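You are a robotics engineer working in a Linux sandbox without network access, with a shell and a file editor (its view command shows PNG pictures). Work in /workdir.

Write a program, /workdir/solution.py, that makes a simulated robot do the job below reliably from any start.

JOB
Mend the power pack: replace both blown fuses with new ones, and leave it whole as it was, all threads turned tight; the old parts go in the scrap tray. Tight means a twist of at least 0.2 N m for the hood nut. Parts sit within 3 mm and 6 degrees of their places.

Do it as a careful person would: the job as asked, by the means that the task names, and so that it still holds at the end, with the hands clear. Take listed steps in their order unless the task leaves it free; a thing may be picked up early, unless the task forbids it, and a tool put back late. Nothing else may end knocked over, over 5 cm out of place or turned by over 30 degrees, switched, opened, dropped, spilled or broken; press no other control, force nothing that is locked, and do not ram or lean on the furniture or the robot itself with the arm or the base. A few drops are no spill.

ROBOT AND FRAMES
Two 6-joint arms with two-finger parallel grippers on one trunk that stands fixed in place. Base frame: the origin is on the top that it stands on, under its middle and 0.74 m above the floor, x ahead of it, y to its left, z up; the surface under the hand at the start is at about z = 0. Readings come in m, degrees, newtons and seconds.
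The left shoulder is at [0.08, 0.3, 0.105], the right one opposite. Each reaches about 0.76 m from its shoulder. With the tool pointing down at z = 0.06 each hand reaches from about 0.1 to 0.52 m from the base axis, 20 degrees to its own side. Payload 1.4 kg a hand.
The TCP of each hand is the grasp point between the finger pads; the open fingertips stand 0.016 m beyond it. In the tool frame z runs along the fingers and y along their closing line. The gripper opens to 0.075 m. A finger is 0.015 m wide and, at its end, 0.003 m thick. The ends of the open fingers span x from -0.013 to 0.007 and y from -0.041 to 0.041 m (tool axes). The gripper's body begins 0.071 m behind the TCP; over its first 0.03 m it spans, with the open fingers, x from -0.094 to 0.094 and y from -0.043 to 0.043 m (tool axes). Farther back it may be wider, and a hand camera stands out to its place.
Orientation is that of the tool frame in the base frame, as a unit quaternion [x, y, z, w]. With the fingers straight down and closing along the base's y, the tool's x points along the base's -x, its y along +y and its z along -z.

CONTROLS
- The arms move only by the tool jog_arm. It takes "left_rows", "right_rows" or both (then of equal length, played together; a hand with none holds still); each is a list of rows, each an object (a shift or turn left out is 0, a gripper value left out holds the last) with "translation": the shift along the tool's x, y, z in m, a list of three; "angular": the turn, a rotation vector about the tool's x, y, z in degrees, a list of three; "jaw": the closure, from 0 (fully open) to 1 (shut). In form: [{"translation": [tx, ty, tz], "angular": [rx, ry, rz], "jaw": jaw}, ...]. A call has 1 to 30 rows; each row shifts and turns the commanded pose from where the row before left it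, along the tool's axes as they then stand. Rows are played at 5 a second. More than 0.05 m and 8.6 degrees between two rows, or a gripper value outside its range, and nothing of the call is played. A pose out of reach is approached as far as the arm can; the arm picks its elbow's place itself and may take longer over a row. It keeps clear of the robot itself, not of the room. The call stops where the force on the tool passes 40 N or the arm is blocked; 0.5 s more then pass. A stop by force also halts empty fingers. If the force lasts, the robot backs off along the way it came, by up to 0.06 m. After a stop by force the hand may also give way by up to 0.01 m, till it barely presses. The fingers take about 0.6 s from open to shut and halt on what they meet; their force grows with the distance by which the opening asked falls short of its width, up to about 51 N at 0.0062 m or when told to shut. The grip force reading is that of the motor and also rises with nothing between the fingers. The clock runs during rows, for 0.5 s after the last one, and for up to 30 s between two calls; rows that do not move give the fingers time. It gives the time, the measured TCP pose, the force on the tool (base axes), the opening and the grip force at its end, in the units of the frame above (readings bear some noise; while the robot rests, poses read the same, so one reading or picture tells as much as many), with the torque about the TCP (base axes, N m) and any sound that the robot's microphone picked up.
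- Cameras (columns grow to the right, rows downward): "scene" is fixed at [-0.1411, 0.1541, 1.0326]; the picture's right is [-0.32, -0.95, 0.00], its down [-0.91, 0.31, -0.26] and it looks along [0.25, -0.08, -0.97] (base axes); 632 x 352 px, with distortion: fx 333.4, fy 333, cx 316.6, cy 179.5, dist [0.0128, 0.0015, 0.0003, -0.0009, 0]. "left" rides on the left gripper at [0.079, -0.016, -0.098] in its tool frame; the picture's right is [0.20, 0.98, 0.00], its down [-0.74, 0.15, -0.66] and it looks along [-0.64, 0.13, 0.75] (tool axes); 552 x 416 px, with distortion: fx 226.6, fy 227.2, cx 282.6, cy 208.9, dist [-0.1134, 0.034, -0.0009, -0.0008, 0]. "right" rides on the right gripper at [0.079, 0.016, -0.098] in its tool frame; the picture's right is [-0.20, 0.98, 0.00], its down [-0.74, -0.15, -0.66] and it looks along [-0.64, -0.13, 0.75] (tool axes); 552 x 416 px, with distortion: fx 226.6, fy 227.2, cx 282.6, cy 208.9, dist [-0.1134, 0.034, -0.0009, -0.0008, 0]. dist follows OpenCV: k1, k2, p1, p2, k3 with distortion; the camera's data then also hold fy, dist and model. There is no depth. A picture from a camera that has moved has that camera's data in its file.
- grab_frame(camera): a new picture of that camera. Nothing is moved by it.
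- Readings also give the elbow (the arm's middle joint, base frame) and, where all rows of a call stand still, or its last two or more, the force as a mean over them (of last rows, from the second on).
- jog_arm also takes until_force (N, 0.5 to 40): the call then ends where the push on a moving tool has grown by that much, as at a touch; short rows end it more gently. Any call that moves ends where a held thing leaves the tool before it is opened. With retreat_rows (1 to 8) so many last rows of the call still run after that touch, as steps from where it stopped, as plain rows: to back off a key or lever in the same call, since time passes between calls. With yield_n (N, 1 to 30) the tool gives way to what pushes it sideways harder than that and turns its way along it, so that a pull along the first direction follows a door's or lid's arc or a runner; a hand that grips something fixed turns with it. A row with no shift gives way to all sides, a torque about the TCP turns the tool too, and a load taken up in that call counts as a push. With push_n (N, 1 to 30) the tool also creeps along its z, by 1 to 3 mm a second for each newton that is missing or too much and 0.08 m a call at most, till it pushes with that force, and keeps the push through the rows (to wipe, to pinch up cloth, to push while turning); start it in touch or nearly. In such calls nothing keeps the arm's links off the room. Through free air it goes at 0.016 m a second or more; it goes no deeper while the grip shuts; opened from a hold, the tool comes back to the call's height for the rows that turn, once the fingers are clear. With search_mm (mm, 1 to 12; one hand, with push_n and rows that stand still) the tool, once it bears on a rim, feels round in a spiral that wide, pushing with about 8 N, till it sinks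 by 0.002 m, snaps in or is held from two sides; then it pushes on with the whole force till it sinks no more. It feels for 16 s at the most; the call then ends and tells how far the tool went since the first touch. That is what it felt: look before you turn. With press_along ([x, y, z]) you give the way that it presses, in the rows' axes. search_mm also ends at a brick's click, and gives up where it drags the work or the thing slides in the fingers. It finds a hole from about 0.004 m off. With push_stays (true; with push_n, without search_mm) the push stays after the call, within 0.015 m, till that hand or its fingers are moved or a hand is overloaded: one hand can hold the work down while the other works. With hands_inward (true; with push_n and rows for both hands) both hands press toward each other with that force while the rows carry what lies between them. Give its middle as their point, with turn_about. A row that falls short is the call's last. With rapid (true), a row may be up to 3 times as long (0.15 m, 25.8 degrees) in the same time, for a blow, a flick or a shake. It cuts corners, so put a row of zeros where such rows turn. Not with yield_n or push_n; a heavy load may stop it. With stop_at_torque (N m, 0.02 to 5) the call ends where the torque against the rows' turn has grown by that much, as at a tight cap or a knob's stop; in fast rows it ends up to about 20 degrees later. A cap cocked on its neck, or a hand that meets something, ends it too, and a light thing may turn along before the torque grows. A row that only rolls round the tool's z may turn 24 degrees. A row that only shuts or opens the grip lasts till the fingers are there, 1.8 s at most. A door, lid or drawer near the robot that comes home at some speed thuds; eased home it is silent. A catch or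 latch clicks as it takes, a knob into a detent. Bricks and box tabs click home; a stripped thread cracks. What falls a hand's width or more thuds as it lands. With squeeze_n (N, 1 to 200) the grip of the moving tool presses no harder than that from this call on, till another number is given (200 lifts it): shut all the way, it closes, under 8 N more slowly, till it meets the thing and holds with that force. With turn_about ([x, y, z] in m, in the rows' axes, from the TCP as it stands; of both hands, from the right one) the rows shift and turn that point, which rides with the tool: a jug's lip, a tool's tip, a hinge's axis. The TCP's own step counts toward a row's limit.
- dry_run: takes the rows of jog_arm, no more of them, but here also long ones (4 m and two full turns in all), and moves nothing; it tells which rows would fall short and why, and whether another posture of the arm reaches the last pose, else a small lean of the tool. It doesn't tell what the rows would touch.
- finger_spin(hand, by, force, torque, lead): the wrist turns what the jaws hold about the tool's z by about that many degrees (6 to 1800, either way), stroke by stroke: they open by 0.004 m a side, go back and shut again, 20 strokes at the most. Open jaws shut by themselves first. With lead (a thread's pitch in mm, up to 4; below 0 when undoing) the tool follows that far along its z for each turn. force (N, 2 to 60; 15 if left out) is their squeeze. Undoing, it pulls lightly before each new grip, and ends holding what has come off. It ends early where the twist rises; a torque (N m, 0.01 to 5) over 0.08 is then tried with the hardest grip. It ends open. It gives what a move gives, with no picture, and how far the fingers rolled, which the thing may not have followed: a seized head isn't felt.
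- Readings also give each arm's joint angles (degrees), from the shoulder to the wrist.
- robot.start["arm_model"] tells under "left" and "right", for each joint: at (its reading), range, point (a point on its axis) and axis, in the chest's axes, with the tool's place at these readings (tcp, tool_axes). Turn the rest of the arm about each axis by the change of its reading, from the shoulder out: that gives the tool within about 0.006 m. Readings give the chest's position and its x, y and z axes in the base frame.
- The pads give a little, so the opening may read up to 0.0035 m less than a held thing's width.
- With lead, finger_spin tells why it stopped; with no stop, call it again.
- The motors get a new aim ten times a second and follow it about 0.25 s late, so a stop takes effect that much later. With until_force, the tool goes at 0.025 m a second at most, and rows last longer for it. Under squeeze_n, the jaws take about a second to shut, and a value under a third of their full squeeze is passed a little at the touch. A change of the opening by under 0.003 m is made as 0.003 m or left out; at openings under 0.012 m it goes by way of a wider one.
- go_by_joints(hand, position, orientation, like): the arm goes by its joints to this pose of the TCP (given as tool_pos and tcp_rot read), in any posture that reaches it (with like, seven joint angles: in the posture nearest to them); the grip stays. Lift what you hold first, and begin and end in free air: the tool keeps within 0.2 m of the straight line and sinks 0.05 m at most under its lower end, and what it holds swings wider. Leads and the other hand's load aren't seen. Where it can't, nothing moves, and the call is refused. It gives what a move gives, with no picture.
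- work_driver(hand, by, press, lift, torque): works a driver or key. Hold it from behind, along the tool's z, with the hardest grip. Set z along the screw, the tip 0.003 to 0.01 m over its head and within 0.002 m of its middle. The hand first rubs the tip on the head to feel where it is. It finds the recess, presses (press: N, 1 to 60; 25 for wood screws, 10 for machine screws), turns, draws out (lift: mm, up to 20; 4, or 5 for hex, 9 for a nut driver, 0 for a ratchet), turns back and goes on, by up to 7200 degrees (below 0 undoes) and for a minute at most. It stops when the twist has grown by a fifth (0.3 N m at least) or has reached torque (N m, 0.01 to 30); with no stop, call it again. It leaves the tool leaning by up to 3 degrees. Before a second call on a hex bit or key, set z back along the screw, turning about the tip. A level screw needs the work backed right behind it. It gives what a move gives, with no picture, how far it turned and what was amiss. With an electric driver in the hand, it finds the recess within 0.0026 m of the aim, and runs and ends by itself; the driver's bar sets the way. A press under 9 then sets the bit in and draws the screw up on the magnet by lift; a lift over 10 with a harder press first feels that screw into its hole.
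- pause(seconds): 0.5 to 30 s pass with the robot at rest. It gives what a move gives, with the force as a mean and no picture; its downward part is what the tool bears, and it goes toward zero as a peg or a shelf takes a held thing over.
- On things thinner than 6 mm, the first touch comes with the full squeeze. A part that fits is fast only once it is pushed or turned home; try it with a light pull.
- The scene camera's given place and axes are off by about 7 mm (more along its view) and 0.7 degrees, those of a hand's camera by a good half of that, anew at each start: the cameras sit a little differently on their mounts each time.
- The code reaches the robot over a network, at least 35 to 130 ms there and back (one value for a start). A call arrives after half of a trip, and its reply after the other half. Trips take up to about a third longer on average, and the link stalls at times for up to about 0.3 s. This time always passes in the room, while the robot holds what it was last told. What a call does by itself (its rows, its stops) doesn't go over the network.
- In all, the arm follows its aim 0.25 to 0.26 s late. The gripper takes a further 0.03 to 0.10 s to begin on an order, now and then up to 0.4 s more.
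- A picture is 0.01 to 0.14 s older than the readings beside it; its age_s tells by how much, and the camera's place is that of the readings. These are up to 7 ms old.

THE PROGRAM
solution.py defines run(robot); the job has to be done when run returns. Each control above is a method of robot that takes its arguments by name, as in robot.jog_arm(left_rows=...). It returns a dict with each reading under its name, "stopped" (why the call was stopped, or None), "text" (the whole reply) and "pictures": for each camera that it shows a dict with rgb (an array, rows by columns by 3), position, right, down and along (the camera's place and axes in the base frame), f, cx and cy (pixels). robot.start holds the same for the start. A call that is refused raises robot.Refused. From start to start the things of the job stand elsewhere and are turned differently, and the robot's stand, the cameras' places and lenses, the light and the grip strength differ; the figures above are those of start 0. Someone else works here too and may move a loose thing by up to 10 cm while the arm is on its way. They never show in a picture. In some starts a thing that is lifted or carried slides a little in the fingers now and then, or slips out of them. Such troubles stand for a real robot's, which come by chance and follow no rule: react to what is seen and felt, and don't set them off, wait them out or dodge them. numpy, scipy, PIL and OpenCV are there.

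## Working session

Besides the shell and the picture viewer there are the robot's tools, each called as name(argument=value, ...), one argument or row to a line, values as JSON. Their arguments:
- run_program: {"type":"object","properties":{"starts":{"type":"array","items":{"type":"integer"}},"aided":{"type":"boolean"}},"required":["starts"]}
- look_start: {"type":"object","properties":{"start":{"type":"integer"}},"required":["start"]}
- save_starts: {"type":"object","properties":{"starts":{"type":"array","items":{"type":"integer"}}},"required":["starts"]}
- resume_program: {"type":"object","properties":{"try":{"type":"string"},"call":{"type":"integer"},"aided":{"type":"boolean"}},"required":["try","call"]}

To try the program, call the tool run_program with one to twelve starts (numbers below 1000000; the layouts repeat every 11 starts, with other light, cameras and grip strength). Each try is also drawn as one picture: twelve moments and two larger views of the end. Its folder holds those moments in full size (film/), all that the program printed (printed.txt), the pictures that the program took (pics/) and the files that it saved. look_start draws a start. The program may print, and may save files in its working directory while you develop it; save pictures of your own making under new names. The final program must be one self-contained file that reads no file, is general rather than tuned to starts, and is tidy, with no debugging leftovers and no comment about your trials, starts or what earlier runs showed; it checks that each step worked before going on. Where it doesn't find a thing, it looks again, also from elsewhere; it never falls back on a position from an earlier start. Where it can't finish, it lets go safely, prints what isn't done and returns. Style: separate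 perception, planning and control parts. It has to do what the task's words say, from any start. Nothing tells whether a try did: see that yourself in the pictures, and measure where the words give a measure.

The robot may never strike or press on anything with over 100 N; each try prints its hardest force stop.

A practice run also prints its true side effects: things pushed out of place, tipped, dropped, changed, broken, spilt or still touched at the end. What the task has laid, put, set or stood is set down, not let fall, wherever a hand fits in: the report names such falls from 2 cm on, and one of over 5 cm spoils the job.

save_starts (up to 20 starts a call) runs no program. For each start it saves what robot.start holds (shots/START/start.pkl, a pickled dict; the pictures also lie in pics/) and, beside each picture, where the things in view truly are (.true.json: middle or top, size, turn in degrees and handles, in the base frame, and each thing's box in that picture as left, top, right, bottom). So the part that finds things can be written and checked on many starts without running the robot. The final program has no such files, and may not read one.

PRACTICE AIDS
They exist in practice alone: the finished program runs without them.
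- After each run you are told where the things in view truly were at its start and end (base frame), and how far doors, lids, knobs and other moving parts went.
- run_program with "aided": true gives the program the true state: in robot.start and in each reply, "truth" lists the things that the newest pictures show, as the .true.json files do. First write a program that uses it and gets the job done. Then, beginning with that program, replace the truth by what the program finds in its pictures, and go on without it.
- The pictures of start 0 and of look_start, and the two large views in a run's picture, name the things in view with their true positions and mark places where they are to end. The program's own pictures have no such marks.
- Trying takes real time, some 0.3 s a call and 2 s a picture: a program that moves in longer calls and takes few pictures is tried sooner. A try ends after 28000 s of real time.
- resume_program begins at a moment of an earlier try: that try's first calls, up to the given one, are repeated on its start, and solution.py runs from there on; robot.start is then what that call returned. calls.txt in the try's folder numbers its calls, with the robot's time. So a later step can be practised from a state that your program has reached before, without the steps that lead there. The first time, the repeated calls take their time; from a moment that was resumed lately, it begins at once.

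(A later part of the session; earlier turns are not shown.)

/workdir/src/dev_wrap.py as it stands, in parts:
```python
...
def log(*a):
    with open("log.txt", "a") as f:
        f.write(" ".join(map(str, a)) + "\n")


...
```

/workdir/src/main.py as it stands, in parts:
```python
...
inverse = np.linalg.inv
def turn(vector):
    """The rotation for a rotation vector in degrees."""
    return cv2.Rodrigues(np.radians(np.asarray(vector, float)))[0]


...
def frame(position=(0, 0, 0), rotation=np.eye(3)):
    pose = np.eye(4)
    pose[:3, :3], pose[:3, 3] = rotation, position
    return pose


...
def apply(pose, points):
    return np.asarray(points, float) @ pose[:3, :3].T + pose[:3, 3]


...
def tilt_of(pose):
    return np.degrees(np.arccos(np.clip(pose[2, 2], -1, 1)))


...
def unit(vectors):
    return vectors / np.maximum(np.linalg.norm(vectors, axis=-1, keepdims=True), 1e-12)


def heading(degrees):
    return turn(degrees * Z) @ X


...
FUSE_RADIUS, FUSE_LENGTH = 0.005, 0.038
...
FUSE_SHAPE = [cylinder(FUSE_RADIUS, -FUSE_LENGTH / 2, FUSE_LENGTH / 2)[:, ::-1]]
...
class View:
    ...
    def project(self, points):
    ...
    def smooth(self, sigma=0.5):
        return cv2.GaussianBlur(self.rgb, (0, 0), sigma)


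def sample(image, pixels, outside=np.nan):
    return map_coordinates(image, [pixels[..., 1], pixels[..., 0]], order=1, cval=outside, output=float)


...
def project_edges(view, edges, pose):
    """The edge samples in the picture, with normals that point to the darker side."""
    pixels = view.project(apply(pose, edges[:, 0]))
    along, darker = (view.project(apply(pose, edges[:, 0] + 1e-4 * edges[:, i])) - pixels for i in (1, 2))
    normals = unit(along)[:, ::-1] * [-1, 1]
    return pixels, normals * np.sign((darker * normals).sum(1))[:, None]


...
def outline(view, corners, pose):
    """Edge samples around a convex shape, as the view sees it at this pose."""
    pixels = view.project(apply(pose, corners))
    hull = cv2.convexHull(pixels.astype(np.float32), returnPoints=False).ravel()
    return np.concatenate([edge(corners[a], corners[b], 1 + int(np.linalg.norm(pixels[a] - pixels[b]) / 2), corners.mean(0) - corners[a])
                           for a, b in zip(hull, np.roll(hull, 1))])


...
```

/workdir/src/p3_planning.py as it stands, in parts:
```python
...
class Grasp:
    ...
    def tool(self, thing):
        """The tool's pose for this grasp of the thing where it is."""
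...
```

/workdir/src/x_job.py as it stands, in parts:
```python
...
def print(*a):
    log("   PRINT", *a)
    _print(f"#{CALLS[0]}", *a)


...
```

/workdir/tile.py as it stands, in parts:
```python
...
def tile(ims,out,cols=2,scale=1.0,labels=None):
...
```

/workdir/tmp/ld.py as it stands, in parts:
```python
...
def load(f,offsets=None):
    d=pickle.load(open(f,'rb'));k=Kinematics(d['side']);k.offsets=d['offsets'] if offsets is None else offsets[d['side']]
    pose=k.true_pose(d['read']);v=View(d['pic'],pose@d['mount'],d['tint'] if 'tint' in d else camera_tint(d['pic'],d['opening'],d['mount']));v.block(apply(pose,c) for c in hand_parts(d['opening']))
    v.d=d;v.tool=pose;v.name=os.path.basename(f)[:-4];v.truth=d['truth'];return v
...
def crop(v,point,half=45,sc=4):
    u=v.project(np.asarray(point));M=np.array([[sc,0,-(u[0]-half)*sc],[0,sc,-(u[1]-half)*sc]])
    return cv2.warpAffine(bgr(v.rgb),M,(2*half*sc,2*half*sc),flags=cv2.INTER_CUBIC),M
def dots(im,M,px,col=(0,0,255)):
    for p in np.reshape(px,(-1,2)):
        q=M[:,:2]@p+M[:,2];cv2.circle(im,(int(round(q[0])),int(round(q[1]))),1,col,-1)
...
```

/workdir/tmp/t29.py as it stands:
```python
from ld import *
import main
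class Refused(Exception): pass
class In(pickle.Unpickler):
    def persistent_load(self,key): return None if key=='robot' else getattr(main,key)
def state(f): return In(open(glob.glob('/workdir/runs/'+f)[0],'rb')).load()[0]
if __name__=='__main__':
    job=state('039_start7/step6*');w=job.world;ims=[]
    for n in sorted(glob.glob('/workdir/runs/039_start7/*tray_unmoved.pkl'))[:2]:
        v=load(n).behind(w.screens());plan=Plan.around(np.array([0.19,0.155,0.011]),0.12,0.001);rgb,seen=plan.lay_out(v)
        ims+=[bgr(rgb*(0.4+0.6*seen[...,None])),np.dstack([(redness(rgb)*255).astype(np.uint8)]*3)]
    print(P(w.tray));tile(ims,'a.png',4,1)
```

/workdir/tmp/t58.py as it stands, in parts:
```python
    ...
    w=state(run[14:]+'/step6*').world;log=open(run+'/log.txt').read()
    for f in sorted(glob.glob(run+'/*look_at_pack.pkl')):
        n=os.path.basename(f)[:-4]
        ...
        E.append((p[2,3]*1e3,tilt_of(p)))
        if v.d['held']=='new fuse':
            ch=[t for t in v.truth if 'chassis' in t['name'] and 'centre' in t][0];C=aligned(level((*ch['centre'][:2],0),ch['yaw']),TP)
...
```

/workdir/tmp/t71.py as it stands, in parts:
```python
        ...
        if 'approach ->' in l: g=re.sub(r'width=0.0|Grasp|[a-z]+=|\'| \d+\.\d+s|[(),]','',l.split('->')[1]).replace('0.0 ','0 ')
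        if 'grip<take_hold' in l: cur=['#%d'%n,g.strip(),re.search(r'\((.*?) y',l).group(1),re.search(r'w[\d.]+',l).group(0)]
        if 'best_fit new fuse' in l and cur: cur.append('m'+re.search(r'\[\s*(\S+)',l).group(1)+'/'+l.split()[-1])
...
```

```bash
cd /workdir/tmp; cat ../src/x_fuse.py; cat t58.py; cat > t72.py <<'E'
from t29 import *
fs=[]
for f in sorted(glob.glob('/workdir/runs/046*/[0-9]*.pkl')):
    if int(os.path.basename(f)[:3])>240 and ('take_hold' in f or 'look_at_pack' in f):
        d=pickle.load(open(f,'rb'))
        if d['held']=='new fuse' and d['opening']<0.012: fs.append(f)
pickle.dump(fs,open('held.p','wb'));print(len(fs))
ims=[]
for f in fs[::4][:32]:
    v=load(f);p=v.tool@v.d['hold'];im,M=crop(v,apply(p,[0.006,0,0]),38,3)
    dots(im,M,project_edges(v,outline(v,FUSE_SHAPE[0],p),p)[0][::2]);cv2.putText(im,f[23:25]+v.name[:8],(2,14),0,0.5,(0,255,255),1);ims.append(im)
tile(ims,'a.png',8,1)
E
python3 t72.py
```

```text
exec(open('/workdir/src/x_job.py').read().replace("RESUME = None","RESUME = '%s'" % glob.glob('/workdir/runs/040_start8/step8_*.p')[0]))


def true_fuse(tag):
    T = TRUTH[0]
    ch = [t for t in T if 'chassis' in t['name'] and 'centre' in t][0]
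    C = aligned(level((*ch['centre'][:2], 0), ch['yaw']), level((0, 0, 0), -90))
    tf = max((t for t in T if t['name'] == 'new fuse' and 'centre' in t), key=lambda t: t['centre'][2])
    tr = apply(inverse(C), tf['centre'])
    seat = min(HOLDERS, key=lambda h: abs(h[0] - tr[0]))
    _print(tag, ((tr - seat) * 1e3).round(1), tf['tilt'], tf['yaw'] - ch['yaw'])


def push_in(self):
    arm = self.arm
    def shot(tag):
        arm.look(); true_fuse(tag + " rise %.1f %s" % (self.rise() * 1e3, P(arm.pose)))
    arm.press(self.tool(-0.003, 0.005, 9), step=0.003); shot("dip")
    up = self.rise()
    arm.press(self.tool(-0.003, up, 9))
    arm.press(self.tool(0.003, up - 0.001, 9), step=0.003); shot("slide 3")
    arm.press(self.tool(0.009, up - 0.001, 9), step=0.003); shot("slide 9")
    arm.press(self.tool(0.009, up + 0.002, 9), step=0.003); shot("up 2")
    arm.press(self.tool(0.009, up + 0.004, 9), step=0.003); shot("up 4")
    arm.press(self.tool(0.009, up + 0.006, 9), step=0.003); shot("up 6")
    raise RuntimeError("end")


ClipWork.push_in = push_in
from t29 import *
import main_old,re
E=[];bad=0
for run in sorted(glob.glob('/workdir/runs/045_*')):
    st=sorted(glob.glob(run+'/step6*'))
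    if not st: continue
    w=state(run[14:]+'/step6*').world;log=open(run+'/log.txt').read()
    for f in sorted(glob.glob(run+'/*look_at_pack.pkl')):
        n=os.path.basename(f)[:-4]
        if not re.search('look '+n+r'\n   find_board',log): continue
        v=load(f)
        if v.d['held']: v=v.behind([corners_of(boxes_of(Thing(v.d['held'],v.tool@v.d['hold']))[0])])
        p=find_board(v,w.pack)
        if p is None: print(run[-7:],n,None);continue
        E.append((p[2,3]*1e3,tilt_of(p)))
        if v.d['held']=='new fuse':
            ch=[t for t in v.truth if 'chassis' in t['name'] and 'centre' in t][0];C=aligned(level((*ch['centre'][:2],0),ch['yaw']),TP)
            tf=max((t for t in v.truth if t['name']=='new fuse' and 'centre' in t),key=lambda t:t['centre'][2])
            est=apply(inverse(p),(v.tool@v.d['hold'])[:3,3]);tr=apply(inverse(C),tf['centre']);k=np.array([1 if v.d['side']=='right' else -1,1,1])*1e3
            print(run[-7:],n[:5],'err',((tr-est)*k).round(1),'hold',(v.d['hold'][:3,3]*1e3).round(1),P(p))
print(len(E),np.min(E,0),np.max(E,0))
for s in (1,2,3,4,5,6):
    S=pickle.load(open('/workdir/shots/%d/start.pkl'%s,'rb'))
    for side in ('left','right'):
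        read=frame(S[side+'_tool_pos'],Rotation.from_quat(S[side+'_tcp_rot']).as_matrix());pic=S['pictures'][side];st=inverse(read)@stated_camera_pose(pic)
        a,b=(m.calibrate_mount(pic,S[side+'_grip_width'],st) for m in (main,main_old));print(((a-b)[:3,3]*1e3).round(2),turn_between(b,a).round(2),end=' ')
    print()
132
```

View /workdir/tmp/a.png

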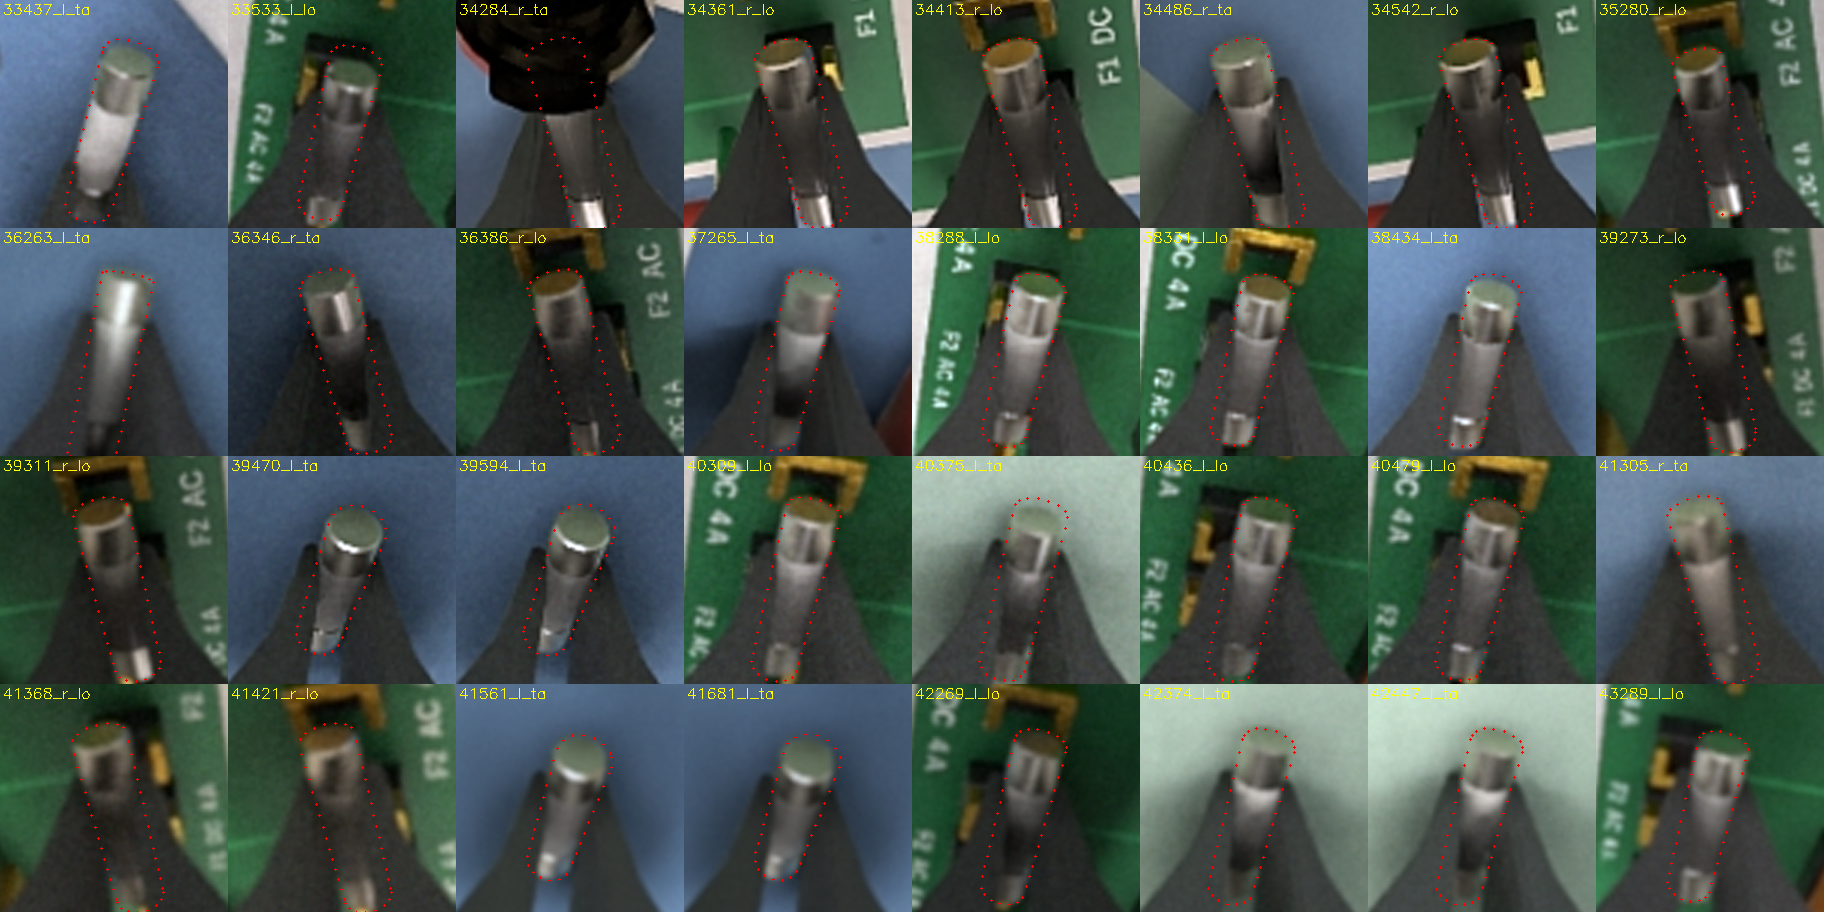

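```bash
cd /workdir/tmp; cat > t73.py <<'E'
from t29 import *
fs=pickle.load(open('held.p','rb'));rows=[];xs=np.arange(-0.025,0.03,0.0002)
for f in fs:
    v=load(f);p=v.tool@v.d['hold']
    if 'look_at' not in f: continue
    eye=apply(inverse(p),v.eye);fa=np.degrees(np.arctan2(eye[2],eye[1]))
    pts=np.array([[[x,*(0.005*heading(fa+a)[:2])] for x in xs] for a in range(-45,46,10)])
    L=np.log(v.smooth()+10);val=np.stack([sample(L[...,c],v.project(apply(p,pts))) for c in range(3)],-1)
    g=np.linalg.norm(val[:,3:]-val[:,:-3],axis=-1);rows.append(np.minimum(g,0.3).mean(0))
    if len(rows)==1: print(eye,np.linalg.norm(v.project(apply(p,[0.019,0,0.005]))-v.project(apply(p,[0.018,0,0.005]))))
rows=np.array(rows);im=cv2.resize(np.clip(rows*900,0,255).astype(np.uint8),None,fx=5,fy=8,interpolation=cv2.INTER_NEAREST);im=np.dstack([im]*3)
for x in (-0.019,-0.0095,0.0095,0.019): c=int(((x-xs[0])/0.0002-1.5+0.5)*5);im[:,c]=(0,0,255)
cv2.imwrite('a.png',im)
E
python3 t73.py
```

```text
[0.0828 0.0159 0.1145] 1.567372380224764
```

View /workdir/tmp/a.png

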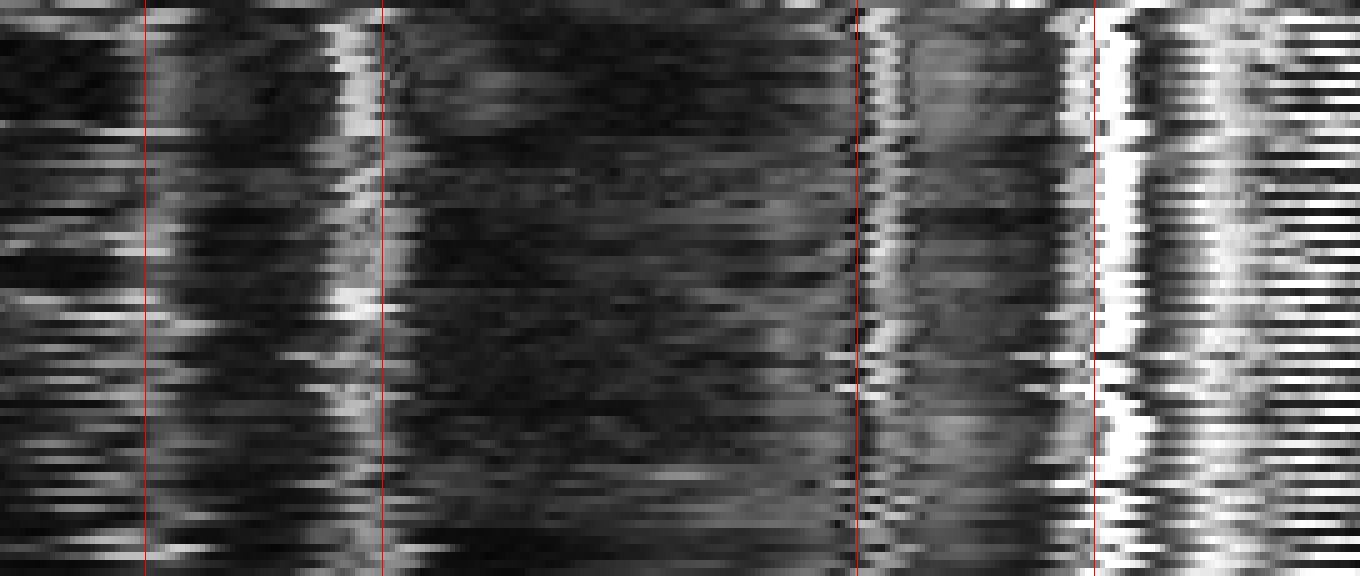

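```bash
cd /workdir/tmp; cat > t74.py <<'E'
from t29 import *
fs=pickle.load(open('held.p','rb'))
def scan(view,pose,low=1):
    eye = apply(inverse(pose), view.eye)
    arc = np.array([turn(angle * X) @ unit(eye * [0, 1, 1]) * FUSE_RADIUS for angle in range(-45, 46, 10)])
    rims = np.vstack([arc + np.sign(eye[0]) * x * X for x in (-0.0104, 0.0104, 0.0197)]+[np.sign(eye[0])*0.019*X-arc]*low)
    slides = np.arange(-0.008, 0.0081, 0.0001)
    image = np.log(view.smooth() + 10)
    sides = [view.project(apply(pose, rims + (slides[:, None, None] + by) * X)) for by in (-0.0004, 0.0004)]
    steps = np.linalg.norm([sample(channel, sides[0], 0) - sample(channel, sides[1], 0) for channel in image.transpose(2, 0, 1)], axis=0)
    return slides,np.minimum(steps,0.35).reshape(len(slides),-1,10).mean(2)
last=None;out=[]
for f in fs:
    v=load(f);h=v.d['hold'].copy()
    if 'take_hold' in f: base=h;print();print(f[23:25],v.name[:5],'pitch %.0f'%tilt_of(h@frame(rotation=turn(180*X))),end=': ')
    p=v.tool@base
    s,sc=scan(v,p);t=np.sqrt(sc).mean(1)**2;i=t.argmax();sec=t[np.abs(s-s[i])>0.002].max()
    print('%5.1f (%.2f %.2f)'%(s[i]*1e3,t[i],sec),end=' ')
E
python3 t74.py
```

```text
33 437_l pitch 10:  -0.9 (0.23 0.10) 
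33 469_l pitch 0:  -1.9 (0.26 0.10) 
33 495_l pitch 0:  -2.2 (0.21 0.11) 
33 529_l pitch 0:  -3.2 (0.21 0.10)  -3.2 (0.28 0.19) 
33 574_l pitch 0:  -0.5 (0.27 0.14)  -0.5 (0.29 0.16)  -0.5 (0.29 0.22) 
34 284_r pitch 0:  -1.5 (0.25 0.17)  -0.8 (0.31 0.19)  -0.8 (0.30 0.22) 
34 356_r pitch 0:  -0.1 (0.21 0.14)  -0.2 (0.27 0.16)  -0.1 (0.29 0.23) 
34 406_r pitch 0:   0.2 (0.27 0.12)   0.5 (0.30 0.17)   0.3 (0.30 0.19) 
34 456_r pitch 0:   0.5 (0.28 0.15)   0.6 (0.28 0.15)   0.5 (0.30 0.21) 
34 486_r pitch 0:   0.3 (0.27 0.13)   0.5 (0.30 0.13)   0.5 (0.31 0.19) 
34 538_r pitch 0:   0.6 (0.28 0.15)   1.0 (0.28 0.13)   0.8 (0.29 0.21) 
35 271_r pitch 0:  -0.0 (0.26 0.15)   0.1 (0.29 0.18)  -0.0 (0.29 0.20) 
35 314_l pitch 0:  -0.0 (0.16 0.09)  -0.0 (0.27 0.15)  -0.0 (0.27 0.15) 
36 263_l pitch 20:   0.5 (0.16 0.13) 
36 296_l pitch 0:  -0.5 (0.17 0.13)  -0.8 (0.25 0.11)  -0.8 (0.25 0.22) 
36 346_r pitch 0:   0.2 (0.23 0.14)   0.4 (0.27 0.15) 
36 376_r pitch 0:  -0.7 (0.20 0.12)  -0.6 (0.28 0.15)  -0.6 (0.29 0.19) 
36 409_r pitch 0:   0.1 (0.21 0.15)   0.5 (0.26 0.14)   0.7 (0.30 0.20) 
37 265_l pitch 0:   0.4 (0.21 0.12)   0.3 (0.28 0.12)   0.3 (0.28 0.14) 
38 284_l pitch 0:  -0.4 (0.22 0.11)  -0.3 (0.28 0.12)  -0.4 (0.28 0.21) 
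38 324_l pitch 0:  -1.3 (0.23 0.11)  -1.1 (0.30 0.14)  -1.1 (0.30 0.24) 
38 369_l pitch 0:  -0.7 (0.23 0.13)  -0.7 (0.27 0.14)  -0.8 (0.28 0.22) 
38 434_l pitch 0:  -1.4 (0.24 0.11)  -1.3 (0.27 0.16)  -1.4 (0.28 0.23) 
39 269_r pitch 0:   0.3 (0.23 0.15)   0.4 (0.28 0.13)   0.6 (0.28 0.19) 
39 304_r pitch 0:   0.7 (0.22 0.18)   1.0 (0.28 0.13)   1.1 (0.31 0.19) 
39 382_l pitch 20:   0.5 (0.18 0.12) 
39 414_l pitch 20:   0.5 (0.19 0.13) 
39 441_l pitch 20:  -0.2 (0.18 0.11) 
39 470_l pitch 20:   0.1 (0.18 0.11) 
39 503_l pitch 20:   0.8 (0.15 0.11) 
39 530_l pitch 21:   0.7 (0.18 0.12) 
39 563_l pitch 20:   0.6 (0.13 0.11) 
39 594_l pitch 20:   0.1 (0.16 0.12) 
40 264_l pitch 10:   0.1 (0.16 0.14) 
40 302_l pitch 0:   0.7 (0.21 0.12)   0.5 (0.28 0.15)   0.6 (0.28 0.18) 
40 336_l pitch 0:   0.2 (0.19 0.11)  -0.0 (0.28 0.13)  -0.0 (0.28 0.21) 
40 375_l pitch 0:  -1.6 (0.19 0.11)  -1.9 (0.29 0.18)  -1.9 (0.29 0.24) 
40 432_l pitch 0:   0.4 (0.20 0.11)   0.3 (0.28 0.14)   0.3 (0.27 0.21) 
40 472_l pitch 0:  -1.3 (0.23 0.12)  -1.4 (0.31 0.16)  -1.4 (0.30 0.23) 
40 547_r pitch 0:   0.5 (0.20 0.12)   0.6 (0.26 0.15)   0.6 (0.28 0.15) 
41 305_r pitch 0:  -0.0 (0.15 0.12)   0.1 (0.22 0.13)   0.2 (0.25 0.19) 
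41 364_r pitch 1:   0.5 (0.17 0.13)   0.6 (0.24 0.14)   0.6 (0.27 0.21) 
41 413_r pitch 0:   0.5 (0.15 0.13)   0.8 (0.25 0.13)   0.5 (0.25 0.20) 
41 472_l pitch 20:   1.2 (0.11 0.09) 
41 502_l pitch 20:   0.3 (0.10 0.09) 
41 528_l pitch 20:   0.9 (0.10 0.10) 
41 561_l pitch 20:  -1.0 (0.10 0.10) 
41 589_l pitch 20:  -0.9 (0.10 0.09) 
41 620_l pitch 20:   1.3 (0.10 0.09) 
41 651_l pitch 20:   1.7 (0.10 0.10) 
41 681_l pitch 20:  -0.3 (0.10 0.09) 
41 708_l pitch 20:  -0.0 (0.10 0.09) 
42 262_l pitch 0:  -0.2 (0.18 0.09)  -0.0 (0.27 0.15)  -0.0 (0.27 0.18) 
42 301_l pitch 0:  -1.6 (0.18 0.12)  -1.6 (0.28 0.20)  -1.6 (0.28 0.24) 
42 374_l pitch 0:   0.8 (0.18 0.11)   0.9 (0.28 0.13)   0.9 (0.28 0.17) 
42 417_l pitch 10:  -1.2 (0.15 0.08) 
42 447_l pitch 0:   0.7 (0.17 0.11)   0.6 (0.27 0.15)   0.5 (0.28 0.17) 
43 285_l pitch 0:  -1.8 (0.17 0.11)  -1.3 (0.26 0.13)  -1.2 (0.26 0.23) 
43 343_l pitch 0:   1.0 (0.20 0.10)   1.4 (0.26 0.15)   1.5 (0.25 0.16) 
43 385_l pitch 0:   0.2 (0.20 0.16)   0.8 (0.25 0.11)   0.1 (0.25 0.15) 
```

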